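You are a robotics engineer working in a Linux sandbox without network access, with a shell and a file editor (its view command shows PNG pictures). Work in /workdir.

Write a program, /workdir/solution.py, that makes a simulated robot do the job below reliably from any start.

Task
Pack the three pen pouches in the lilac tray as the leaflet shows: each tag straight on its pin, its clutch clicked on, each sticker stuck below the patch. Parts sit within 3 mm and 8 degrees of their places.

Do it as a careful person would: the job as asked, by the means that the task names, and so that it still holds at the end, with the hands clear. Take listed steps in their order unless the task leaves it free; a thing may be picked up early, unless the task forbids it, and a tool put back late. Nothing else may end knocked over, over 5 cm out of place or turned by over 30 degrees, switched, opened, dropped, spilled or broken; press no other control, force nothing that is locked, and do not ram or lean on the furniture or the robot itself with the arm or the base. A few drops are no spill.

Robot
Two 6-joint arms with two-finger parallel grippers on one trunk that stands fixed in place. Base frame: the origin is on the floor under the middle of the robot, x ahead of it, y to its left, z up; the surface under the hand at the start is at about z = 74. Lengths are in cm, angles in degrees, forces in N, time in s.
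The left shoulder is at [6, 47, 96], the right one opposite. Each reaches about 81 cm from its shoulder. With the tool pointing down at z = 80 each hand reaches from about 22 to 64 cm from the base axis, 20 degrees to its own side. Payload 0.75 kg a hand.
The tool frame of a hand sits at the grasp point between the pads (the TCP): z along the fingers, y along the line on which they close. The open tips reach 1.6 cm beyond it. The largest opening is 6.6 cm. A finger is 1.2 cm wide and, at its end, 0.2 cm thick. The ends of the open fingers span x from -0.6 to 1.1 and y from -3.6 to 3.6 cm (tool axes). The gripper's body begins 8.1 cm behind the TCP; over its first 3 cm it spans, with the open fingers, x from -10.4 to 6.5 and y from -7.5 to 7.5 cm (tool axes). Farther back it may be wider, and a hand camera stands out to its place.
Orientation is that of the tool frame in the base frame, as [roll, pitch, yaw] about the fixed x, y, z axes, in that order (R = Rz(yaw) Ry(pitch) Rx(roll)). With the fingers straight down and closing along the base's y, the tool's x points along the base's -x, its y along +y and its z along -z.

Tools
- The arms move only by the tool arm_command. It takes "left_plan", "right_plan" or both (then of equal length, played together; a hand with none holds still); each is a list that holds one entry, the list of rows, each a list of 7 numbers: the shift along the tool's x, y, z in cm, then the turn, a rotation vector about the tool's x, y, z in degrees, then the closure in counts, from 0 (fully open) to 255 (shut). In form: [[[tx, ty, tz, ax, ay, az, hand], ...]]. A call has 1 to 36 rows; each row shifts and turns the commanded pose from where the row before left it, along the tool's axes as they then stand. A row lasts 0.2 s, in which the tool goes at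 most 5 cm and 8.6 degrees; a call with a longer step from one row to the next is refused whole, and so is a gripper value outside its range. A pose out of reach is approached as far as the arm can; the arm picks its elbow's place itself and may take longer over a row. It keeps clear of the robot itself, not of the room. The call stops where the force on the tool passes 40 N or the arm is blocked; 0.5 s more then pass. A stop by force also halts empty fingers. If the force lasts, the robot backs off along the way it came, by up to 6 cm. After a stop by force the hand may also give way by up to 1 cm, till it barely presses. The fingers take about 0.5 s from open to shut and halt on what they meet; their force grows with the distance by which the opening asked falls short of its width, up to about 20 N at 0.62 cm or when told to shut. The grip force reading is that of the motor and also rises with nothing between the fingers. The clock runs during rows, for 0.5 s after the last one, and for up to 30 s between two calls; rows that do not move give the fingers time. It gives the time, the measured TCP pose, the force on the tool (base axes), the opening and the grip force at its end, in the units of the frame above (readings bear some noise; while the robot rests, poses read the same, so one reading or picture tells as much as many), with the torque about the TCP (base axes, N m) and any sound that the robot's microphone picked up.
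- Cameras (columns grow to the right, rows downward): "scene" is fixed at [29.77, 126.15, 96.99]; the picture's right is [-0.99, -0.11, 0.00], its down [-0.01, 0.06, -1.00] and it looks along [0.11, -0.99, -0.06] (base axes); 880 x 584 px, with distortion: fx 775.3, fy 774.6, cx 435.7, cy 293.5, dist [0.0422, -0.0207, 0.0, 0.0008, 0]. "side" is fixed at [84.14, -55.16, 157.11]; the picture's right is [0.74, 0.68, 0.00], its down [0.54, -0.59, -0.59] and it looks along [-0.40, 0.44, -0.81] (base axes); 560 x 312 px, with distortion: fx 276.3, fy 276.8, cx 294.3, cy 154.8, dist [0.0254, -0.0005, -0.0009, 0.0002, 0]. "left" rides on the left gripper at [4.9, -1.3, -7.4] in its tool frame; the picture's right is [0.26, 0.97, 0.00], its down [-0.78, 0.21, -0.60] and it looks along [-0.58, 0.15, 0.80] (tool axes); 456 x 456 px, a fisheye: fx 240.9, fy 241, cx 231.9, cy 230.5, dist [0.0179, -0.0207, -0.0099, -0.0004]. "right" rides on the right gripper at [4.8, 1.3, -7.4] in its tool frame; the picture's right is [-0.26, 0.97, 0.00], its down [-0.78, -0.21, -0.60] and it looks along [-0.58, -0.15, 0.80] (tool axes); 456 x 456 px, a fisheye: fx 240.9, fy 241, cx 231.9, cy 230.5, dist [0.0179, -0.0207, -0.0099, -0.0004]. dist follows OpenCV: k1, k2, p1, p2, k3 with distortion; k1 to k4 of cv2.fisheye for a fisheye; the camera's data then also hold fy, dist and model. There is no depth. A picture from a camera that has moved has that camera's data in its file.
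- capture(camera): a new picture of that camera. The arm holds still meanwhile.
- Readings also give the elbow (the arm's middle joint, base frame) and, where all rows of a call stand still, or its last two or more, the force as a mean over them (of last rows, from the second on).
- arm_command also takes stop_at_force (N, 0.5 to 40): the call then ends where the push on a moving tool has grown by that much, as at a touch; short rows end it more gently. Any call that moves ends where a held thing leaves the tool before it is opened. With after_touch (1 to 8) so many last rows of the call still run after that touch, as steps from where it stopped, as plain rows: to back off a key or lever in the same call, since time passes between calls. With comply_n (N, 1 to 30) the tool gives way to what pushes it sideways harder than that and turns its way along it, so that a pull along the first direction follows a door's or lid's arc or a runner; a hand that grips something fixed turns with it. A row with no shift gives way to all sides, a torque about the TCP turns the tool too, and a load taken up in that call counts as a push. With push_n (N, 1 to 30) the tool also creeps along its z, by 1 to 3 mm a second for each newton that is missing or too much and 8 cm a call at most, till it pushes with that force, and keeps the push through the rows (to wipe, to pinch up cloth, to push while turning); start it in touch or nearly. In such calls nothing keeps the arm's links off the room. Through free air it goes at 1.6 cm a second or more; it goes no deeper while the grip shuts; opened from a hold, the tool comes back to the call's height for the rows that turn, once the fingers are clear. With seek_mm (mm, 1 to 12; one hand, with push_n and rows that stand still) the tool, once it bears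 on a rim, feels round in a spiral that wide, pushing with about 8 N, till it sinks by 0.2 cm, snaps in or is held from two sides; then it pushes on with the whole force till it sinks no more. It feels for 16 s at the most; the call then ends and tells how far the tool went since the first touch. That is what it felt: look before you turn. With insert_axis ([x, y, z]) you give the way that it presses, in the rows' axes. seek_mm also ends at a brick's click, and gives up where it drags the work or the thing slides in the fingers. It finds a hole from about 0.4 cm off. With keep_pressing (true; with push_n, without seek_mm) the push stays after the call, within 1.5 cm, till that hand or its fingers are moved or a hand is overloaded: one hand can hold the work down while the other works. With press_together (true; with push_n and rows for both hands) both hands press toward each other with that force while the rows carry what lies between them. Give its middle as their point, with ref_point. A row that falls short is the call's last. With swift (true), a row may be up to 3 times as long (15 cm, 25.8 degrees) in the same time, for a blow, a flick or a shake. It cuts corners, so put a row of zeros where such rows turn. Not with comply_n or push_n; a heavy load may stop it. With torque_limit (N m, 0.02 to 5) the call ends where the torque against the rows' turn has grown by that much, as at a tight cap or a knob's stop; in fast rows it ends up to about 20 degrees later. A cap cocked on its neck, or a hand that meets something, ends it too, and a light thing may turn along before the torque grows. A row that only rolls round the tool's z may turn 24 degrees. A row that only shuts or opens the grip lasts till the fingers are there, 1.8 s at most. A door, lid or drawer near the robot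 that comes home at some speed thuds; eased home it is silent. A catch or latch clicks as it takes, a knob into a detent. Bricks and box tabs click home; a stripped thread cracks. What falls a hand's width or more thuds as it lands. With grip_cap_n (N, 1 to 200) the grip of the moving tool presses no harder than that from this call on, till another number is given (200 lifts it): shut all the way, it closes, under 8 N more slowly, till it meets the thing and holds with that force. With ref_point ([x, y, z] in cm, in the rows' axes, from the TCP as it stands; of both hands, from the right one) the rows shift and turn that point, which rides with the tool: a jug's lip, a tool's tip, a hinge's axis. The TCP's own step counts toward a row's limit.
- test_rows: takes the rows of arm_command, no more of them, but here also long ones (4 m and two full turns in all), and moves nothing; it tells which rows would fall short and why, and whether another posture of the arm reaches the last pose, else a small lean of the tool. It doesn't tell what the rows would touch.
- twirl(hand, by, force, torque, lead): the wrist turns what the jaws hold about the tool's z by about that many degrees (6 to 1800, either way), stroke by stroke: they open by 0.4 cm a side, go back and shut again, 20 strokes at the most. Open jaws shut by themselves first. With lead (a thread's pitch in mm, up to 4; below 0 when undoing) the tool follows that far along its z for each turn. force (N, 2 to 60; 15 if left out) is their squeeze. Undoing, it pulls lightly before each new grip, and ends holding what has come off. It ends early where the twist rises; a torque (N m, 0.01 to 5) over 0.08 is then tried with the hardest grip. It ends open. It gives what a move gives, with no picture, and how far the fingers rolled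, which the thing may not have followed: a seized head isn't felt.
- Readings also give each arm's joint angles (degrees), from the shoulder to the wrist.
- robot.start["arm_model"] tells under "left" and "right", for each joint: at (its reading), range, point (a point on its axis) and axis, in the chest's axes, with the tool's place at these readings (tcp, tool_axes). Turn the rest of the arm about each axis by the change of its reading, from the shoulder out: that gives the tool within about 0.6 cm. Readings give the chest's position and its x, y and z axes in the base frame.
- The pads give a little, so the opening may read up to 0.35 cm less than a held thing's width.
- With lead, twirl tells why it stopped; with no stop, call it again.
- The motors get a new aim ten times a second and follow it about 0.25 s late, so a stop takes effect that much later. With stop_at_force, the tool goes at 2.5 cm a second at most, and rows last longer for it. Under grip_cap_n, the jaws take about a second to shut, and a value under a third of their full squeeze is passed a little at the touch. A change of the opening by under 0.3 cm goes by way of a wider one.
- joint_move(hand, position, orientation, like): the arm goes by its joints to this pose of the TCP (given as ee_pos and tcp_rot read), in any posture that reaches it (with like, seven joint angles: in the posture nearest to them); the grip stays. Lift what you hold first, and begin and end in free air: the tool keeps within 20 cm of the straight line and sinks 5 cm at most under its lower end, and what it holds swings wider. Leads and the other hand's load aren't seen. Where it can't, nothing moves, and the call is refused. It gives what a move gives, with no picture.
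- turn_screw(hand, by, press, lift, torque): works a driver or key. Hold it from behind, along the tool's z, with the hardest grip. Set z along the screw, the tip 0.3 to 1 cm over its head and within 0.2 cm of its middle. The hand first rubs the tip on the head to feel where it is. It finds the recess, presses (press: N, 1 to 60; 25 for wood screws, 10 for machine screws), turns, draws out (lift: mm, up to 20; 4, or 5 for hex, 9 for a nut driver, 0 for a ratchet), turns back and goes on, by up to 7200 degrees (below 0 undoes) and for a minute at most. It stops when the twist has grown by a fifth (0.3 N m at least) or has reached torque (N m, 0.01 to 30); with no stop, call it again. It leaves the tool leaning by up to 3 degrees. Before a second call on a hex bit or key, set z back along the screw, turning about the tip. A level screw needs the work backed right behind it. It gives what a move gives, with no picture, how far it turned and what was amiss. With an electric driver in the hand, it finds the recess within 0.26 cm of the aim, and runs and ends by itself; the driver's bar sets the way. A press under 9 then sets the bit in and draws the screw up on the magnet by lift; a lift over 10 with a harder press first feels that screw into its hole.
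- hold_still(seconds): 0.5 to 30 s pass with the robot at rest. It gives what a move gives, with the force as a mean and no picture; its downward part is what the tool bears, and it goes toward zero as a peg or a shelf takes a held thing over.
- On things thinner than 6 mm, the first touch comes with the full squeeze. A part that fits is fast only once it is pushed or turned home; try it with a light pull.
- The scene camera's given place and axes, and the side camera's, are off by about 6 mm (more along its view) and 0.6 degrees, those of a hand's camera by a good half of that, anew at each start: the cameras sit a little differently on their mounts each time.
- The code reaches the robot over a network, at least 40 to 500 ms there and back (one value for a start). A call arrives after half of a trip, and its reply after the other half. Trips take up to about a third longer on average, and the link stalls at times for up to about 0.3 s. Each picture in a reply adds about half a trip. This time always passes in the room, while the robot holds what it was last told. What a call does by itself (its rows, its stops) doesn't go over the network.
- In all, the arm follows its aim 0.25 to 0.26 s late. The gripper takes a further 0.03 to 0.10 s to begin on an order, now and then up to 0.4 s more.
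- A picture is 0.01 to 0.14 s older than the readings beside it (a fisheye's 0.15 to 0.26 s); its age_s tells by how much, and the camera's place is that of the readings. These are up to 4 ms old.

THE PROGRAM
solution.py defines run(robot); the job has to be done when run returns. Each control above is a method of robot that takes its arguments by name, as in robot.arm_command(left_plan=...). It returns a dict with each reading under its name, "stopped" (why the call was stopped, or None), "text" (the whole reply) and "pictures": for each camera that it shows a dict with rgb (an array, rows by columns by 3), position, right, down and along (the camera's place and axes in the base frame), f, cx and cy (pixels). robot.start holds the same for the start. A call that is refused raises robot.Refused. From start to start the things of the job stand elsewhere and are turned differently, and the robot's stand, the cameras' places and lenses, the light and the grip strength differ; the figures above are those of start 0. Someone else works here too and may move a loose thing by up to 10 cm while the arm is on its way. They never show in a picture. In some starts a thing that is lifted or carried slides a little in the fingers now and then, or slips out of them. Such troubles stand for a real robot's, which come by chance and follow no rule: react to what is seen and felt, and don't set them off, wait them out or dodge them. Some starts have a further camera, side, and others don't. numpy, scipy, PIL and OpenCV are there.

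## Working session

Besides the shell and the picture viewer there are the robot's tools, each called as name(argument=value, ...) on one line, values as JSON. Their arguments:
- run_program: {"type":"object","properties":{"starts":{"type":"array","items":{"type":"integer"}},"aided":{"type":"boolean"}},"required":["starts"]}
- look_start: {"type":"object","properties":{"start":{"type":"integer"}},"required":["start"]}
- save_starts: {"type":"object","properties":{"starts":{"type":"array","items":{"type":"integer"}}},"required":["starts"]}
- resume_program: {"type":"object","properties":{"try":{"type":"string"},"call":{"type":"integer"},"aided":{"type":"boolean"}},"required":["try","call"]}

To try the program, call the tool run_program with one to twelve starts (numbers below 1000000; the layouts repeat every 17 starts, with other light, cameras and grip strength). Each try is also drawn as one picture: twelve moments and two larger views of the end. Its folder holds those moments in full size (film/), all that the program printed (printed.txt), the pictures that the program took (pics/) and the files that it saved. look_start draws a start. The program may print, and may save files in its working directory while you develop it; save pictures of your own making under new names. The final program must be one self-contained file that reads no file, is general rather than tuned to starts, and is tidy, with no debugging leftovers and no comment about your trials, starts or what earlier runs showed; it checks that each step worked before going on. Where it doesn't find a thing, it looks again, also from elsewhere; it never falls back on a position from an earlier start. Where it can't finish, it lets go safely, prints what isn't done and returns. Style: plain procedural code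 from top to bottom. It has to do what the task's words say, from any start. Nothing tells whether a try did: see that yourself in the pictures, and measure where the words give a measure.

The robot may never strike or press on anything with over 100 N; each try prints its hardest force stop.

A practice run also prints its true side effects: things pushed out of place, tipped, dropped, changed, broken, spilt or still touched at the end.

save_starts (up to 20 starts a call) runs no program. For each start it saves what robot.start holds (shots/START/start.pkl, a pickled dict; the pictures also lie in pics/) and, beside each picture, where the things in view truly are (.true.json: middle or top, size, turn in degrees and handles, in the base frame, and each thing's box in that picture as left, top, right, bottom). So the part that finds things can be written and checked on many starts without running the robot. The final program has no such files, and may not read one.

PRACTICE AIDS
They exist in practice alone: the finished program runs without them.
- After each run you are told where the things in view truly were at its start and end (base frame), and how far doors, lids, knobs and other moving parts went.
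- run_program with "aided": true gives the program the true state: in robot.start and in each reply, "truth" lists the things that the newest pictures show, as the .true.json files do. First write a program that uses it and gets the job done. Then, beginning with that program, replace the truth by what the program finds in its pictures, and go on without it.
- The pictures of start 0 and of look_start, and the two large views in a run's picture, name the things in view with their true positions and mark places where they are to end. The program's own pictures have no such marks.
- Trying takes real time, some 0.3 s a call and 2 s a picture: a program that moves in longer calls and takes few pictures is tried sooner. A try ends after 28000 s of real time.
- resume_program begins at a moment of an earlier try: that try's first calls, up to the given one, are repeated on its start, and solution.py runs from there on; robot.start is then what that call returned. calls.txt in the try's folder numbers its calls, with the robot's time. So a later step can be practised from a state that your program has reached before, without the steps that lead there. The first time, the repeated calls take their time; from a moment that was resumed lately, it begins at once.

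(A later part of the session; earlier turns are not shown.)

```bash
cd /workdir && cat src/60_things.py src/70_kinds.py
```

```text
# ---------------------------------------------------------------- the things' shapes

# A pouch's, tag's or sticker's frame lies in the middle of its top, with x toward the pin or the hole.
# A clutch's frame lies in its middle, with z toward its dome.
POCKETS = {"red": -8.0, "blue": 0.0, "black": 8.0}         # the leaflet's order across the tray; the pins lie at the far end
POUCH_HALF, POUCH_HEIGHT, PIN_HEIGHT = (8.25, 2.6), 3.2, 0.92
PIN_AT, PATCH_AT, STICKER_AT = 6.2, -0.4, -5.1
HOLE_AT, TAG_THICKNESS, STICKER_THICKNESS = 1.28, 0.1, 0.3
FOOT = np.array([0, 0, -0.65])
TURNED_OVER = frame((0, 0, -POUCH_HEIGHT), about_x(np.pi))

POUCH_HULL = np.vstack([oblong(0, 0, z, POUCH_HALF[0] - inset, POUCH_HALF[1] - inset, 1.5 - inset)[1::3]
                        for inset, drop in ((0.7, 0), (0.43, 0.05), (0.2, 0.2), (0.05, 0.43), (0, 0.7))
                        for z in (-drop, drop - POUCH_HEIGHT)])
TAG_HULL = np.vstack([oblong(0, 0, z, 2.73, 2.43, 0.9)[1::3] for z in (0, -TAG_THICKNESS)])
STICKER_HULL = np.vstack([circle(0, 0, z, 1.7)[::2] for z in (-0.03, -STICKER_THICKNESS)])
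CLUTCH_HULL = np.vstack([circle(*FOOT, 0.75)]
                        + [circle(0, 0, 0.65 - 0.2 * part ** 2, 0.75 * part) for part in (0.3, 0.6, 0.8, 1)])


def free_arcs(discs, spacing, sign, holes=()):
    """The outline of a union of discs, without what lies in the holes."""
    rows = np.vstack([outline(circle(x, y, 0, radius), spacing, sign) for x, y, radius in discs])
    for x, y, radius in (*discs, *holes):
        rows = rows[np.hypot(rows[:, 0] - x, rows[:, 1] - y) > radius - 0.01]
    return rows


def both_edges(lines, half_width):
    """The two edges of dark lines."""
    across = half_width * lines[:, 3:] @ about_z(np.pi / 2).T
    return np.vstack([np.hstack([lines[:, :3] + sign * across, sign * lines[:, 3:]]) for sign in (1, -1)])


def leaf_lines():
    """The lines round a tag's four leaves."""
    leaf = np.vstack([(1.2, 0.56, 0), circle(2.03, 1.09, 0, 0.52)[np.r_[54:72, 0:18]],
                      circle(1.53, 1.75, 0, 0.52)[np.r_[70:72, 0:35]], (0.86, 1.15, 0)])
    lines = np.vstack([outline(leaf * (sx, sy, 1), 0.2, sx * sy) for sx in (1, -1) for sy in (1, -1)])
    return lines[np.hypot(lines[:, 0], lines[:, 1]) > 1.8]


PATCH_EDGES = outline(oblong(PATCH_AT, 0, 0, 1.75, 1.75, 0.02), 0.2)
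DISC_EDGES = free_arcs([(0, 0, 1.58)], 0.14, -1)
MOON, MOON_BITE = (0.22, 0.06, 0.73), (0.42, -0.28, 0.62)
TAG_PRINT = np.vstack([free_arcs([(0, 0, 1.6)], 0.14, -1, [(HOLE_AT, 0, 0.45)]),
                       free_arcs([MOON], 0.12, 1, [(*MOON_BITE[:2], 0.72)]),
                       [row for row in free_arcs([MOON_BITE], 0.12, -1) if np.hypot(*(row[:2] - MOON[:2])) < 0.6]])
TAG_EDGES = np.vstack([both_edges(leaf_lines(), 0.05), TAG_PRINT])
HUB_EDGES = free_arcs([(0, 0, 0.92)], 0.14, 1)
STICKER_RINGS = np.vstack([HUB_EDGES, free_arcs([(0, 0, 1.56)], 0.14, -1)])


# ---------------------------------------------------------------- seeing the things

def fit_patch(view, guess, reach=1.0):
    """A pouch's pose from its white patch alone."""
    seeds = seek_outline(view, view.green, guess, PATCH_EDGES, reach, np.arange(-8, 9, 4) * DEG)
    spread = [0.5, 0.5, 0.5, 0.005, 0.005, 0.1]
    fits = [fit_outline(view, view.green, seed, PATCH_EDGES, spread, (5, 3, 2, 2)) for _, seed in seeds[:2]]
    fits = [fit for fit in fits if fit.share > 0.7 and fit.seen * fit.share > 0.5]
    return max(fits, key=lambda fit: fit.good.sum()).pose if fits else None


def top_colours(view, pose):
    """The colours that show of a pouch's top beside its patch, and those of the patch."""
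    return [np.vstack([rgb[valid] for rgb, valid, _ in (plan_view(view, pose @ frame((x, 0, 0)), *half, 0.2) for x in places)])
            for places, half in (((4.5, -4.9), (2.5, 1.7)), ((PATCH_AT,), (1.5, 1.5)))]


def bears_patch(view, pose):
    top, white = top_colours(view, pose)
    return len(top) > 400 and len(white) > 60 and np.median(top[:, 1]) < 0.6 * np.percentile(white[:, 1], 75)


def headline_contrast(view, pose):
    """How much darker than its surroundings the arched headline looks that a patch bears on the pin's side."""
    across = np.linspace(-1.2, 1.2, 25)
    arches = [np.stack([PATCH_AT + along - 0.1 * across ** 2, across, 0 * across], axis=1) for along in (0.68, 1.0, 1.32)]
    pixels = project(view, apply(pose, arches))
    below, line, above = np.log(sample(view.green, pixels) + 5)
    valid = sample(view.clear, pixels).min(axis=0) > 0.9
    return ((below + above) / 2 - line)[valid].sum() / max(valid.sum(), 1)


def fit_whole_pouch(view, seed, turns, least):
    """A pouch's pose round a patch; the body's outline and the patch's headline tell which way it lies."""
    spread = [0.5, 0.5, 0.8, 0.15, 0.1, 0.1]
    patch = fit_outline(view, view.green, seed, PATCH_EDGES, spread, (4, 3, 2))
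    if patch.share < 0.6 or patch.seen < 0.6:
        return None
    fits = []
    for turn in turns:
        pose = patch.pose @ level((PATCH_AT, 0, 0), turn * DEG) @ frame((-PATCH_AT, 0, 0))
        headline = headline_contrast(view, pose)
        for reaches in ((5, 3), (3, 2)):
            edges = np.vstack([PATCH_EDGES, silhouette(view, pose, POUCH_HULL, 0.3, -1)])
            fit = fit_outline(view, view.green, pose, edges, spread, reaches, 5)
            pose = fit.pose
        fits.append((fit.good.sum() + 100 * headline, fit))
    fit, body = max(fits, key=lambda each: each[0])[1], slice(len(PATCH_EDGES), None)
    sound = fit.good[:len(PATCH_EDGES)].mean() > 0.5 and fit.good[body].sum() > least * fit.visible[body].sum() > 50 * least
    upright = tilt_of(fit.pose) < 45 * DEG and fit.pose[2, 3] > TABLE + POUCH_HEIGHT - 0.7
    return fit.pose if sound and upright and bears_patch(view, fit.pose) else None


def is_fallen(pose):
    return tilt_of(pose) > 50 * DEG


def facing(pose, eye):
    """The cosine of the angle from which an eye sees a thing's top."""
    eye = apply(inverse(pose), eye)
    return eye[2] / np.linalg.norm(eye)


def fit_fallen_pouch(view, pose):
    """The pose of a pouch on its side, from its outline, which doesn't tell its top from its bottom."""
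    middle = frame((0, 0, POUCH_HEIGHT / 2))
    pose, hull = pose @ inverse(middle), apply(middle, POUCH_HULL)
    for reaches, roll in (((16, 10), 0.01), ((8, 5), 0.03), ((4, 3), 0.06), ((3, 2), 0.06)):
        edges = silhouette(view, pose, hull, 0.3, -1)
        fit = fit_outline(view, view.green, pose, edges, [1.5, 0.3, 1.5, roll, 0.15, 0.03], reaches, 5)
        pose = fit.pose
    return pose @ middle if fit.share > 0.6 and fit.seen > 0.6 and abs(pose[2, 2]) < 0.6 and pose[2, 3] > TABLE + 2 else None


def see_pouch(job, view, guess, turns=(0, 180)):
    if is_fallen(guess):
        return fit_fallen_pouch(view, guess)
    yaws = np.arange(-20, 21, 5) * DEG
    seeds = [seed for height in (0, -0.8, 0.8)
             for seed in seek_outline(view, view.green, raised(guess, height), PATCH_EDGES, 2.5, yaws, 0.08)]
    return fit_whole_pouch(view, max(seeds, key=lambda seed: seed[0])[1], turns, 0.35) if seeds else None


def colour_of(view, pose):
    """An upright pouch's colour, from the least glaring parts of its top held against the white of its patch."""
    if is_fallen(pose):
        return None
    top, white = top_colours(view, pose)
    red, green, blue = np.median(top[np.argsort(top[:, 1])[:len(top) // 2]], axis=0) / np.percentile(white, 75, axis=0)
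    return "red" if red > max(green + 0.1, blue) else "blue" if blue > green + 0.055 else "black"


def see_tag(job, view, guess):
    fits = []
    for _, seed in seek_outline(view, view.grey, guess, TAG_PRINT, 1.5, np.arange(-42, 43, 6) * DEG)[:1]:
        for _ in range(2):
            rough = fit_outline(view, view.grey, seed, TAG_PRINT, [0.5, 0.5, 0.6, 0.2, 0.25, 0.15], (6, 4, 2), 5)
            seeds = seek_outline(view, view.grey, rough.pose, TAG_EDGES, 0.2, np.arange(-9, 10, 3) * DEG)
            seed = seeds[0][1] if seeds else rough.pose
            fits.append(fit_outline(view, view.grey, seed, TAG_EDGES, [0.3, 0.3, 0.3, 0.1, 0.1, 0.1], (4, 2, 2), 5))
            seed = fits[-1].pose
    fits = [fit for fit in fits if fit.share > 0.72 and fit.seen > 0.55]
    return min(fits, key=lambda fit: fit.miss).pose if fits else None


def spokes_of(view, pose):
    """The eightfold pattern in the brightness round a sticker's middle: a complex number for its strength and its turn."""
    angles = np.arange(360) * DEG
    rings = np.multiply.outer(np.linspace(0.35, 0.62, 5), np.stack([np.cos(angles), np.sin(angles), 0 * angles], axis=1))
    pixels = project(view, apply(pose, rings))
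    light, valid = np.log(sample(view.grey, pixels) + 5).mean(axis=0), sample(view.clear, pixels).min(axis=0) > 0.9
    light = (light - light[valid].sum() / max(valid.sum(), 1)) * valid
    return -light @ np.exp(8j * angles) / (np.linalg.norm(light) * np.sqrt(180) + 1e-9)


def see_sticker(job, view, guess):
    """A sticker's pose; its eight spokes give the turn nearest to the guess.  Under glare only its rim shows."""
    for _, seed in seek_outline(view, view.grey, guess, STICKER_RINGS, 1.5)[:2]:
        fit = fit_outline(view, view.grey, seed, STICKER_RINGS, [0.5, 0.5, 0.5, 0.1, 0.1, 0], (4, 3, 2, 2), 5)
        if fit.share > 0.75 and fit.seen > 0.6:
            return fit.pose @ level(ORIGIN, np.angle(spokes_of(view, fit.pose)) / 8)
    rim = silhouette(view, guess, STICKER_HULL, 0.14)
    for _, seed in seek_outline(view, view.grey, guess, rim, 1.0)[:1]:
        fit = fit_outline(view, view.grey, seed, rim, [0.5, 0.5, 0.2, 0.02, 0.02, 0], (4, 3, 2))
        glare = plan_view(view, fit.pose, 1, 1, 0.1)[0].mean(axis=2)
        if fit.share > 0.55 and fit.seen > 0.6 and np.median(glare) > 215:
            return fit.pose
    return None


def fit_clutch(view, pose, spread, rounds=((8, 4), (3, 2))):
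    bare = altered(view, clear=view.lens)
    for reaches in rounds:
        fit = fit_outline(bare, view.yellow, pose, silhouette(view, pose, CLUTCH_HULL, 0.08), spread, reaches, 1.5)
        pose = fit.pose
    return fit


def clutch_pose(place, tilt, yaw=0.0):
    """A clutch whose dome is tipped from upright by tilt toward the heading yaw."""
    return frame(place, about_z(yaw) @ about_y(tilt))


def contours_of(mask, operation, size):
    cleaned = cv2.morphologyEx(mask, operation, np.ones((size, size)))
    return cv2.findContours(cleaned, cv2.RETR_EXTERNAL, cv2.CHAIN_APPROX_NONE)[0]


def yellow_contours(view):
    """The outlines of yellow areas, by several standards."""
    red, green, blue = np.moveaxis(blurred(view.rgb, 0.8) + 1, 2, 0)
    for limit in (0.38, 0.54, 0.26):
        mask = np.uint8((blue < limit * green) & (green > 0.64 * red) & (green < 1.35 * red) & (green > 35) & (view.lens > 0))
        yield from contours_of(mask, cv2.MORPH_CLOSE, 3)


def yellow_blobs(job, view):
    """The middles of the yellow things of a clutch's size."""
    places, ground = [], blocks_of(job, []) + [block(pouch.pose, POUCH_HALF) for pouch in things_of(job, POUCH)]
    floors = sorted({each.top for each in ground}, reverse=True)
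    for contour in yellow_contours(view):
        moments = cv2.moments(cv2.convexHull(contour))
        if moments["m00"] < 15 or cv2.contourArea(contour) < 0.6 * moments["m00"]:
            continue
        middle = np.array([moments["m10"], moments["m01"]]) / moments["m00"]
        options = np.array([on_level(view, middle, floor + 0.7) for floor in floors])
        place = options[np.argmin(np.abs(heights(ground, options) - floors) > 0.05)]
        width = view.focal[0] * 1.65 / np.linalg.norm(place - view.pose[:3, 3])
        sides = np.array(cv2.minAreaRect(contour)[1]) + 1
        if (0.6 * width < sides.min() and sides.max() < 1.6 * width and sample(view.clear, middle) > 0.9
                and rays(view, middle)[2] < -0.35 and all(np.linalg.norm(place - other) > 1.2 for other in places)):
            places.append(place)
    return places


def hole_contrast(view, pose):
    """How much darker the middle of a clutch's foot looks than the ring round it."""
    middle, ring = (sample(view.grey, project(view, apply(pose, circle(*FOOT, radius)))) for radius in (0.08, 0.47))
    return 1 - middle.mean() / (np.percentile(ring, 25) + 1)


def rim_contrast(view, pose):
    """How much the brightness changes where a clutch's side meets the end that faces the camera."""
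    eye = apply(inverse(pose), view.pose[:3, 3])
    rim, inward = (0.45, -1) if eye[2] > 0 else (FOOT[2], 1)
    near = circle(0, 0, 0, 1) @ eye > 0.7 * np.hypot(*eye[:2])
    end, side = (np.log(sample(view.green, project(view, apply(pose, points[near]))) + 3)
                 for points in (circle(0, 0, rim + 0.08 * (eye[2] > 0), 0.55), circle(0, 0, rim + 0.25 * inward, 0.75)))
    return min(abs(np.median(end - side)), 0.8)


def see_clutch(job, view, guess):
    """A clutch's pose near a guess: upright, upside down or on its side."""
    places = [place for place in yellow_blobs(job, view) if np.linalg.norm(place - guess[:3, 3]) < 3]
    if not places:
        return None
    place, options = min(places, key=lambda place: np.linalg.norm(place - guess[:3, 3])), []
    for tilt, yaw in [(0, 0), (180, 0)] + [(90, yaw) for yaw in range(0, 360, 30)]:
        middle = on_level(view, project(view, place), place[2] + (0.05 if tilt == 90 else -0.05))
        spread = [0.01, 0.3, 0.3, 0.25, 0.01, 0] if tilt == 90 else [0.3, 0.3, 0.01, 0.01, 0.01, 0]
        fit = fit_clutch(view, clutch_pose(middle, tilt * DEG, yaw * DEG), spread)
        sight = view.pose[:3, 3] - middle
        foot_shows = -fit.pose[:3, 2] @ sight / np.linalg.norm(sight) >= 0.3
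        evidence = (0.5 if hole_contrast(view, fit.pose) < 0.25 else -0.5) * foot_shows
        as_guessed = fit.pose[:3, 2] @ guess[:3, 2] > 0.8
        options.append((fit.miss + evidence - 0.3 * rim_contrast(view, fit.pose) - 0.05 * as_guessed, fit))
    fit = min(options, key=lambda option: option[0])[1]
    return fit.pose if fit.share > 0.45 else None


def spot_discs(job, view, reach):
    """The tags and stickers that a picture shows on rails, on the board, on the table or on pouches."""
    eye, pouches, fits = view.pose[:3, 3], things_of(job, POUCH), []
    for (height, handicap), kind in product(((RAIL + 0.15, 0), (BOARD - 0.3, 0.06), (2.1, 0)), DISCS):
        ring = DISC_EDGES if kind is TAG else HUB_EDGES
        for score, seed in seek_outline(view, view.grey, level((*eye[:2], height)), ring, reach, cell=0.12)[:12]:
            if score < 0.4 or height > 0 and not any(apart(pouch.pose, seed) < 10 for pouch in pouches):
                continue
            if kind is TAG:
                turned = seek_outline(view, view.grey, seed, TAG_PRINT, 0.3, np.arange(0, 360, 10) * DEG)
                seed = turned[0][1] if turned else seed
            for tilt, reaches in ((0.06, (3, 2)), (0.4, (5, 3, 2))):
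                fit = fit_outline(view, view.grey, seed, TAG_PRINT if kind is TAG else STICKER_RINGS,
                                  [0.5, 0.5, 0.4, tilt, tilt, 0.15 * (kind is TAG)], reaches, 5)
                least = 0.88 if kind is TAG else 0.95 - 0.3 * min(0.7, abs(spokes_of(view, fit.pose)))
                if fit.share > least and fit.seen > 0.7:
                    fits.append((fit.miss + handicap + tilt / 3, kind, fit.pose))
    found = []
    for _, kind, pose in sorted(fits, key=lambda fit: fit[0]):
        pixel, sight = project(view, pose[:3, 3]), np.linspace(pose[:3, 3], eye, 40)
        if (all(np.hypot(*(on_level(view, pixel, other[2, 3]) - other[:3, 3])[:2]) > 1.5 for _, other in found)
                and (heights(blocks_of(job, pouches), sight) - sight[:, 2]).max() < 1.3):
            found.append((kind, pose))
    return found


def spot_fallen_pouches(view, reach, upright):
    """The pouches that lie on their sides: dark bars that aren't upright pouches."""
    view, found = altered(view, clear=view.clear.copy()), []
    for pose in upright:
        mask_out(view, apply(pose, POUCH_HULL), 4)
    rgb, valid, places = plan_view(view, level((*view.pose[:2, 3], BOARD + POUCH_HALF[1])), reach, reach, 0.25)
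    for limit in (0.4, 0.55):
        dark = np.uint8(valid & (blurred(rgb[..., 1], 1) < limit * np.median(view.rgb[view.clear > 0, 1])))
        for contour in contours_of(dark, cv2.MORPH_OPEN, 4):
            middle, sides, angle = cv2.minAreaRect(np.float32(places[contour[:, 0, 1], contour[:, 0, 0], :2]))
            if 14 < max(sides) < 22 and 3 < min(sides) < 11:
                bar = level((*middle, places[0, 0, 2]), (angle + 90 * (sides[0] < sides[1])) * DEG)
                found.append((POUCH, fit_fallen_pouch(view, bar @ frame((0, -POUCH_HEIGHT / 2, 0), about_x(np.pi / 2)))))
    return found


def spot_things(job, view):
    """The kind and pose of everything that a picture shows on the table; the leaflet's drawings seem to lie beyond it."""
    eye = view.pose[:3, 3]
    reach = min(28, 1.5 * eye[2] + 3)
    found = [(CLUTCH, level(place)) for place in yellow_blobs(job, view)] + spot_discs(job, view, reach)
    yaws = np.arange(0, 90, 10) * DEG
    for score, seed in seek_outline(view, view.green, level((*eye[:2], 1.4)), PATCH_EDGES, reach, yaws, 0.14)[:6]:
        if score > 0.4:
            found.append((POUCH, fit_whole_pouch(view, seed, (0, 90, 180, 270), 0.5)))
    if job.searches > 1 and not all_known(job, POUCH):
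        upright = [pose for kind, pose in found if kind is POUCH and pose is not None]
        found += spot_fallen_pouches(view, reach, upright + [pouch.pose for pouch in things_of(job, POUCH)])
    return [(kind, pose) for kind, pose in found if pose is not None and TABLE - 1 < pose[2, 3] < 6
            and (WORK_AREA[0] - 3 < pose[:2, 3]).all() and pose[1, 3] < WORK_AREA[1, 1] + 3
            and apply(pose, kind.hull)[:, 0].max() < WORK_AREA[1, 0] + 3
            and np.hypot(*(pose[:2, 3] - eye[:2])) < 1.3 * reach]


# ---------------------------------------------------------------- how each kind of thing is handled

def edge_grip(depth, yaw, pitch):
    """Fingertips that reach depth below the middle of a thin thing and meet its edge squarely."""
    lean = abs(pitch)
    behind, ahead = np.array((11, 20) if pitch >= 0 else (20, 11)) * DEG
    first = -depth * np.tan(lean + behind)
    last = min(depth / np.tan(lean + 1e-3), 0.98 / np.cos(lean) - depth * np.tan(lean - ahead))
    along = np.sign(pitch) * (0.49 * np.cos(lean) - (first + last) / 2)
    return level(ORIGIN, yaw) @ pointing((along, 0, 0.49 * np.sin(lean) - depth), 0, pitch)


def new_kind(name, grips, **facts):
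    """The facts about a kind of thing.

    grips: a cost and a fingertip pose in its frame for each; hull, parts: its shape; see: what measures its pose;
    opening, gap, release: how far apart the fingers are before, in and after the grip; width: the readings that count
    as a hold; lead: the point that is aimed; hover, tolerance: at what height and how well it is aimed;
    turns: those after which it looks the same; roll: the sine of how far the hand may lean sideways with it.
    """
    return SimpleNamespace(name=name, grip_costs=np.array([cost for cost, _ in grips]),
                           grips=np.array([grip for _, grip in grips]), **facts)


TAG_DIAGONALS = (51.3, -51.3, 128.7, -128.7)              # the headings at which the pads meet two leaves' tips squarely
POUCH = new_kind(
    "pouch", [((x / 4) ** 4 + abs(x) / 8, pointing((x, 0, -1.4), yaw * DEG, pitch * DEG))
              for x, yaw, pitch in product((0, -2, 2, -4, 4, -6.2, 6.2), (0, 180), range(-30, 41, 10))]
    + [(abs(x) / 4, frame((0, side, -POUCH_HEIGHT / 2), about_x(-side * 90 * DEG))           # for one that lies on its side
        @ pointing((x, 0, 0), yaw * DEG, pitch * DEG))
       for side, x, yaw, pitch in product((1, -1), (0, -3, 3), (0, 180), range(-30, 41, 10))],
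    hull=POUCH_HULL, parts=[(ORIGIN, POUCH_HALF), ((PIN_AT, 0, PIN_HEIGHT), (0.2, 0.2))], see=see_pouch,
    opening=FULL_OPENING, gap=5.1, width=(2.8, 5.5), release=FULL_OPENING,
    lead=ORIGIN, hover=1.8, tolerance=0.11, turns=[0], roll=0.72)
TAG = new_kind(
    "tag", [(cost, raised(edge_grip(depth, yaw * DEG, pitch * DEG), -TAG_THICKNESS / 2))
            for (cost, depth), yaw, pitch in product(((0, 0.45), (4, 0.05)), TAG_DIAGONALS, range(-20, 46, 5))]
    + [(8, backed(pointing((0, y, 0), yaw * DEG, pitch * DEG), -0.4))        # end to end, for a tag between two pouches
       for y, yaw, pitch in product((1.1, -1.1), (90, -90), range(-30, 71, 10))],
    hull=TAG_HULL, parts=[(ORIGIN, (2.7, 2.4))], see=see_tag,
    opening=FULL_OPENING, gap=5.8, width=(5.15, 6.15), release=FULL_OPENING,
    lead=np.array([HOLE_AT, 0, 0]), hover=1.5, tolerance=0.06, turns=[0], roll=0.45)
CLUTCH = new_kind(
    "clutch", [(0, backed(pointing(ORIGIN, 0, pitch * DEG), -0.12)) for pitch in (*range(-180, 180, 10), 35, 45)]
    + [(3, frame(rotation=about_x(roll * DEG)) @ backed(pointing(ORIGIN), -0.12)) for roll in (90, -90)],
    hull=CLUTCH_HULL, parts=[((0, 0, 0.7), (0.8, 0.8))], see=see_clutch,
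    opening=2.7, gap=1.4, width=(1.1, 1.65), release=2.7,
    lead=FOOT, hover=1.4, tolerance=0.045, turns=range(0, 360, 15), roll=0.22)
STICKER = new_kind(
    "sticker", [((np.sin(yaw * DEG) / 0.6) ** 2, raised(edge_grip(0.13, yaw * DEG, pitch * DEG), -STICKER_THICKNESS / 2))
                for yaw, pitch in product(range(-180, 180, 10), range(-20, 46, 5))],
    hull=STICKER_HULL, parts=[(ORIGIN, (1.7, 1.7))], see=see_sticker,
    opening=4.2, gap=3.25, width=(2.95, 3.5), release=3.75,
    lead=ORIGIN, hover=0.9, tolerance=0.07, turns=[0], roll=0.45)
PINCH = new_kind(
    "pinch", [(0, shifted(edge_grip(0.5, 0, pitch * DEG), (3.4, 0, 0.05))) for pitch in range(0, 46, 5)], roll=0.45)
KINDS, DISCS = (POUCH, TAG, CLUTCH, STICKER), (TAG, STICKER)
MOUNTS = {"tag": level((PIN_AT - HOLE_AT, 0, TAG_THICKNESS)), "clutch": level((PIN_AT, 0, TAG_THICKNESS - FOOT[2])),
          "sticker": level((STICKER_AT, 0, STICKER_THICKNESS))}
```

```bash
cd /workdir && cat src/75_scene.py src/80_plan.py
```

```text
# ---------------------------------------------------------------- what is known to lie where

def new_job(robot):
    arms = {hand: new_arm(robot, hand) for hand in HANDS}
    return SimpleNamespace(arms=arms, working=arms["left"], tray=np.eye(4), rails=[], things=[], hint=ORIGIN, searches=0,
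                           mishaps=[], before_leaflet=[ORIGIN[:2]])


def things_of(job, kind):
    return [thing for thing in job.things if thing.kind is kind]


def others(job, thing):
    return [each for each in job.things if each is not thing]


def placed(job, kind, colour):
    """The thing of this kind that has been seen in its place on or as the pouch of this colour, or None."""
    return next((thing for thing in things_of(job, kind) if thing.home == colour), None)


def goal_of(job, kind, colour):
    if kind is POUCH:
        return job.tray @ frame((0, POCKETS[colour], POCKET_FLOOR + POUCH_HEIGHT))
    return placed(job, POUCH, colour).pose @ MOUNTS[kind.name]


def is_over_tray(job, pose):
    return (np.abs(apply(inverse(job.tray), pose[:3, 3])[:2]) < TRAY_HALF).all()


def settled(pose):
    """A measured pose, made level where it nearly is."""
    return level(pose[:3, 3], yaw_of(pose)) if tilt_of(pose) < 5 * DEG else pose


def forget(job, thing, place):
    job.things, job.hint = others(job, thing), place


def grounded(job, view, pose):
    """A flat thing's pose; where it seems to lie a little under the ground, it is moved up along the line of sight."""
    ground = heights(blocks_of(job, []), pose[:3, 3]) + TAG_THICKNESS
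    if not 0 < ground - pose[2, 3] < 0.8:
        return pose
    return frame(on_level(view, project(view, pose[:3, 3]), ground), pose[:3, :3])


def note_things(job, view):
    """Add what a picture shows to what is known; a nearer sight replaces a farther one."""
    for kind, pose in spot_things(job, view):
        distance = np.linalg.norm(pose[:3, 3] - view.pose[:3, 3])
        thing = next((each for each in job.things if (each.kind is kind or each.kind in DISCS and kind in DISCS)
                      and apart(each.pose, pose) < (2 if kind is CLUTCH else 3.3)), None)
        if thing is None:
            thing = SimpleNamespace(home=None, distance=np.inf, failures=0)
            job.things.append(thing)
        if distance < thing.distance and not thing.home:
            thing.kind, thing.pose, thing.distance = kind, settled(grounded(job, view, pose)), distance
            thing.colour = colour_of(view, pose) if kind is POUCH else None
            note_rail(job, thing)
            job.before_leaflet.append(pose[:2, 3])


def all_known(job, kind):
    things = things_of(job, kind)
    return len({thing.colour for thing in things} if kind is POUCH else things) >= len(POCKETS)


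def search(job, kinds):
    """Look over the table, starting where something was last missed, till all things of these kinds are known.

    Each search looks from other angles than the one before.
    """
    places = [np.array([x, y, BOARD]) for x in (-8, 10) for y in (-40, -22, 0, 22, 40)]
    swing, job.searches = (0, 25, -25)[job.searches % 3], job.searches + 1
    place = np.r_[np.clip(job.hint[:2], *WORK_AREA), BOARD]
    if POUCH not in kinds:
        note_things(job, look_at(job, place, 7, -swing))
    while not all(all_known(job, kind) for kind in kinds):
        note_things(job, look_at(job, place, 13, swing))
        if not places:
            break
        place = places.pop(int(np.argmin([np.linalg.norm(each - job.hint) + np.linalg.norm(each - place) for each in places])))


def look_closely(job, kind):
    """Measure each loose thing of a kind anew from near by."""
    for thing in things_of(job, kind):
        pose = None if thing.home else kind.see(job, look_at(job, thing.pose[:3, 3], 5), thing.pose)
        if pose is not None:
            thing.pose, thing.distance = settled(pose), 0


def look_at_side(job, pouch):
    """Find out which face of a fallen pouch is its top: the one in view bears the patch or it doesn't."""
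    for swing in (0, 30, -30):
        view, pouch.distance = look_at(job, pouch.pose[:3, 3], 7, swing, pouch.pose), np.inf
        note_things(job, view)
        if not is_fallen(pouch.pose):
            return
        pose = fit_fallen_pouch(view, pouch.pose)
        for face in () if pose is None else (pose, pose @ TURNED_OVER):
            if facing(face, view.pose[:3, 3]) > 0.5 and len(top_colours(view, face)[1]) > 200:
                pouch.pose = face if bears_patch(view, face) else face @ TURNED_OVER
                return
    forget(job, pouch, pouch.pose[:3, 3])


def is_on_rail(job, thing):
    """The tags and the stickers start out on narrow rails, with their rims free on both sides."""
    return (thing.kind in DISCS and abs(thing.pose[2, 3] - RAIL) < 0.7 and thing.pose[2, 2] > 0.99
            and not is_over_tray(job, thing.pose))


def note_rail(job, thing):
    if is_on_rail(job, thing):
        rail = level((*thing.pose[:2, 3], RAIL))
        job.rails = [each for each in job.rails if apart(inverse(each.into), rail) > 3.3]
        job.rails.append(block(rail, (3.5, 1.3 if thing.kind is TAG else 1.0)))


def shift_tray(job, move):
    job.tray = move @ job.tray
    for thing in job.things:
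        if thing.home:
            thing.pose = move @ thing.pose


def sight_tray(job, view):
    """Measure the tray anew, as it may have been moved; False if it isn't made out.

    Its rows of holes also fit a hole or two off, so those fits are compared.
    """
    view = altered(view, clear=view.clear.copy())
    for pouch in things_of(job, POUCH):
        mask_out(view, apply(pouch.pose, POUCH_HULL))
    spread, reaches = [0.5, 0.5, 0.1, 0.003, 0.003, 0.03], (5, 3, 2)
    fit = fit_outline(view, view.grey, job.tray, TRAY_EDGES, spread, reaches)
    rivals = [fit_outline(view, view.grey, fit.pose @ frame((slip, 0, 0)), TRAY_EDGES, spread, reaches) for slip in TRAY_SLIPS]
    rival = max(rivals, key=lambda each: each.good.sum())
    if rival.good.sum() > 1.12 * fit.good.sum() + 3:
        fit = rival
    if fit.share < 0.7 or fit.good.sum() < 30:
        guess = search_tray(view, job.tray[:3, 3], 12)
        fit = None if guess is None else fit_tray(view, guess)
    if fit:
        shift_tray(job, settled(fit.pose) @ inverse(job.tray))
    return bool(fit)


def sight_pouch(job, view, pouch):
    """Measure a packed pouch anew by its patch, if need be after its tray; False if the patch isn't made out."""
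    pose = fit_patch(view, pouch.pose)
    if pose is None:
        pose = fit_patch(view, pouch.pose, 3.0)
    if pose is None and sight_tray(job, view):
        pose = fit_patch(view, pouch.pose)
    if pose is None:
        return False
    if apart(pose, pouch.pose) > 0.8:
        shift_tray(job, settled(pose) @ inverse(pouch.pose))
    move = settled(pose) @ inverse(pouch.pose)
    for thing in job.things:
        if thing.home == pouch.home:
            thing.pose = move @ thing.pose
    return True


# ---------------------------------------------------------------- planning

HAND_OVER = 4.0                       # the cost of putting a thing down on its way, to take it anew


def variants(kind, poses):
    """The poses in which a thing would look the same."""
    return poses[..., None, :, :] @ np.array([level(ORIGIN, turn * DEG) for turn in kind.turns])


def holding_costs(job, kind, poses):
    """What it costs to hold a thing in each of these poses, with each grip and each arm."""
    up = np.einsum("...k,gkj->...gj", poses[..., 2, :3], kind.grips[:, :3, :3])
    pitch = np.arctan2(-up[..., 0], -up[..., 2]) / DEG
    usable = np.nonzero((-39 < pitch) & (pitch < 47) & (np.abs(up[..., 1]) < kind.roll))
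    tips = poses[usable[:-1]] @ kind.grips[usable[-1]]
    costs = np.full((*pitch.shape, len(job.arms)), np.inf)
    leaning = ((pitch[usable] - 8) / 40) ** 2 + (up[..., 1][usable] / 0.2) ** 2
    costs[usable] = np.transpose([strain(arm, tips) + leaning for arm in job.arms.values()])
    return costs + kind.grip_costs[:, None] / 2


def crowding(job, thing, pose, grip, putting):
    """A cost for holding a thing in this pose among the others; endless where the hand doesn't fit."""
    points = apply(pose @ grip, np.vstack([finger_points(gap) for gap in (thing.kind.opening, thing.kind.gap)]))
    above, fingers = (clearance(blocks_of(job, others(job, thing)), points + (0, 0, lift)) for lift in (0.55, 0))
    body = body_clearance(job, blocks_of(job, others(job, thing) + [altered(thing, pose=pose)]), pose @ grip)
    squeeze = max(0, -above, 0 if putting else -0.15 - fingers)
    if squeeze > 0.35 or body < -0.3:
        return np.inf
    return 2 * max(0, 0.7 - above) + 100 * squeeze + max(0, 2.5 - body) / 2 + 40 * max(0, 0.6 - body)


def misgivings(job, tip):
    """For each arm, a cost for a pose like those in which it has failed before."""
    return np.array([sum(3.0 for failed, pose in job.mishaps
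                         if failed is arm and apart(pose, tip) < 3 and np.linalg.norm(turn_between(pose, tip)) < 14 * DEG)
                     for arm in job.arms.values()])


def cheapest_way(taking, putting, tolls):
    """The cheapest chain from site 0 of taking to site 0 of putting: its cost, and each leg's sites, grip and arm."""
    to_go = np.r_[0, np.full(len(tolls), np.inf)]
    for _ in range(4):
        onward = putting + to_go[:, None, None]
        totals = taking + onward.min(axis=0)
        to_go[1:] = totals[1:].min(axis=(1, 2)) + tolls
    legs, site = [], 0
    while np.isfinite(totals[0].min()) and (site or not legs):
        grip, arm = np.unravel_index(np.argmin(totals[site]), totals.shape[1:])
        legs.append((site, np.argmin(onward[:, grip, arm]), grip, arm))
        site = legs[-1][1]
    return totals[0].min(), legs


def plan(job, thing, goal, stages=()):
    """The first move of the cheapest way to take a thing to a goal.

    Each stage is a pose in which the thing may be let go on the way and the pose in which it then lies.
    Only the holds of the best way so far are checked for room, till that way stays the best.
    """
    kind = thing.kind
    sites = np.array([[thing.pose] + [rest for _, rest in stages], [goal] + [end for end, _ in stages]])
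    poses = variants(kind, sites)
    costs = holding_costs(job, kind, poses)
    best, checked = costs.min(axis=2), set()
    tolls = np.array([HAND_OVER + (apart(thing.pose, end) + apart(end, goal)) / 50 for end, _ in stages])
    for _ in range(500):
        cost, legs = cheapest_way(*best, tolls)
        if not legs:
            break
        holds = [(putting, site, np.argmin(costs[putting, site, :, grip, arm]), grip)
                 for *ends, grip, arm in legs for putting, site in enumerate(ends)]
        if checked.issuperset(holds):
            _, site, grip, arm = legs[0]
            return SimpleNamespace(thing=thing, arm=job.arms[HANDS[arm]], grip=kind.grips[grip], cost=cost, direct=site == 0,
                                   start=poses[holds[0][:3]], end=poses[holds[1][:3]],
                                   rest=sites[0, site] if site else poses[holds[1][:3]])
        for hold in set(holds) - checked:
            pose, grip = poses[hold[:3]], kind.grips[hold[3]]
            costs[hold] += crowding(job, thing, pose, grip, hold[0]) + misgivings(job, pose @ grip)
            best[hold[:2]] = costs[hold[:2]].min(axis=0)
            checked.add(hold)
    return None


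def free_spots(job, thing, half, yaws, spacing=2.5):
    """Level poses on the bare table or board with room for a rectangle."""
    blocks, spots = blocks_of(job, others(job, thing)), []
    places = lattice(15, 45, spacing).reshape(-1, 3) - (0.7, 0, 0)
    for yaw in yaws:
        points = places[:, None] + lattice(*half, 0.7).reshape(-1, 3) @ about_z(yaw * DEG).T
        ground = heights(blocks, points)
        free = ((np.ptp(ground, axis=1) < 0.05) & (ground[:, 0] < BOARD + 0.05)
                & (points[..., 0].min(axis=1) > WORK_AREA[0, 0]) & (points[..., 0].max(axis=1) < LEAFLET_FOOT - 2))
        spots += [level((x, y, z), yaw * DEG) for (x, y, _), z in zip(places[free], ground[free, 0])]
    return spots


def is_vacant(job, thing, pose, half, floor):
    return heights(blocks_of(job, others(job, thing)), apply(pose, lattice(*half, 0.7))).max() < floor + 0.3


def is_free_pocket(job, pouch, pose):
    return is_vacant(job, pouch, pose, (7.7, 2.1), POCKET_FLOOR)


def pouch_stages(job, pouch):
    """A pouch can wait in a free pocket, either way round, or on a bare spot.

    One that has fallen over is let go half righted over a bare spot.
    """
    bare = [raised(spot, POUCH_HEIGHT) for spot in free_spots(job, pouch, (9.1, 3.5), range(0, 360, 30))]
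    if is_fallen(pouch.pose):
        return [(rest @ frame((0, -side * 1.2, -2.3), about_x(side * 45 * DEG)) @ frame((0, side * 1.9, 2.5)), rest)
                for rest, side in product(bare, (1, -1))]
    pockets = [goal_of(job, POUCH, colour) @ level(ORIGIN, yaw) for colour in POCKETS for yaw in (0, np.pi)]
    return [(pose, pose) for pose in [pocket for pocket in pockets if is_free_pocket(job, pouch, pocket)] + bare]


def tag_stages(job, tag):
    """A tag can wait on a free rail, on a bare spot, or on a packed pouch with two leaves' tips reaching over its sides.

    One that has been found leaning may be let go leaning over a bare spot, and falls flat.
    """
    spots = [inverse(rail.into) @ level(ORIGIN, yaw) for rail in job.rails for yaw in (0, np.pi)]
    spots += [pouch.pose @ level((STICKER_AT, 0, 0), (diagonal + turn) * DEG) for pouch in things_of(job, POUCH) if pouch.home
              for diagonal, turn in product(TAG_DIAGONALS, (-12, 0, 12))]
    spots = [spot for spot in spots if is_vacant(job, tag, spot, (2.8, 2.8), spot[2, 3])]
    bare = free_spots(job, tag, (4.2, 4.2), range(0, 360, 45), 5)
    stages = [(raised(spot, TAG_THICKNESS),) * 2 for spot in spots + bare]
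    if tilt_of(tag.pose) > 15 * DEG:
        stages += [(spot @ frame((0, 0, 1.4), about_x(roll * DEG)), raised(spot, TAG_THICKNESS))
                   for spot in bare for roll in (30, -30)]
    return stages


def clutch_stages(job, clutch):
    """A clutch can wait on a bare spot.  Let go 20 degrees short of lying or of standing, it falls the rest of the way."""
    stages = [(raised(spot, -FOOT[2]),) * 2 for spot in free_spots(job, clutch, (2.1, 2.1), [0])]
    if tilt_of(clutch.pose) > 45 * DEG:
        lifts = {tilt: -apply(clutch_pose(ORIGIN, tilt * DEG), CLUTCH_HULL)[:, 2].min() for tilt in (0, 20, 90, 110, 180)}
        ways = [((180, 180), 0)] + list(product(((110, 90), (90, 90), (20, 0)), range(0, 360, 45)))
        for spot, (tilts, yaw) in product(free_spots(job, clutch, (2.8, 2.8), [0], 5), ways):
            stages.append([clutch_pose(raised(spot, lifts[tilt])[:3, 3], tilt * DEG, yaw * DEG) for tilt in tilts])
    return stages


def plan_for(job, thing, colour):
    goal = goal_of(job, thing.kind, colour)
    if thing.kind is POUCH and (thing.colour not in (colour, None) or not is_free_pocket(job, thing, goal)):
        return None
    move = plan(job, thing, goal)
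    stages = {"pouch": pouch_stages, "tag": tag_stages, "clutch": clutch_stages}.get(thing.kind.name)
    if stages and (move is None or move.cost > HAND_OVER + 2):
        move = plan(job, thing, goal, stages(job, thing))
    return move and altered(move, colour=colour if move.direct else None)


def open_places(job, kind):
    """The colours that are ready for a thing of this kind, those farthest from where such things lie first."""
    needs = {"pouch": [], "tag": [POUCH], "clutch": [POUCH, TAG], "sticker": [POUCH]}[kind.name]
    colours = [colour for colour in POCKETS
               if not placed(job, kind, colour) and all(placed(job, need, colour) for need in needs)]
    loose = [thing.pose for thing in things_of(job, kind) if not thing.home]
    return sorted(colours, key=lambda colour: -sum(apart(pose, goal_of(job, kind, colour)) for pose in loose))


def next_move(job, kind):
    """The best move for a kind of thing; what lies on the tray or has to be reached across it goes first."""
    loose = [thing for thing in things_of(job, kind) if not thing.home and thing.failures < 5]
    awkward = [thing for thing in loose if thing.pose[0, 3] > -TRAY_HALF[0] and abs(thing.pose[1, 3]) < TRAY_HALF[1] + 3]
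    for things, colour in product((awkward, loose), open_places(job, kind)):
        moves = [move for move in (plan_for(job, thing, colour) for thing in things) if move]
        if moves:
            return min(moves, key=lambda move: move.cost + 2 * move.thing.failures)
    return None
```

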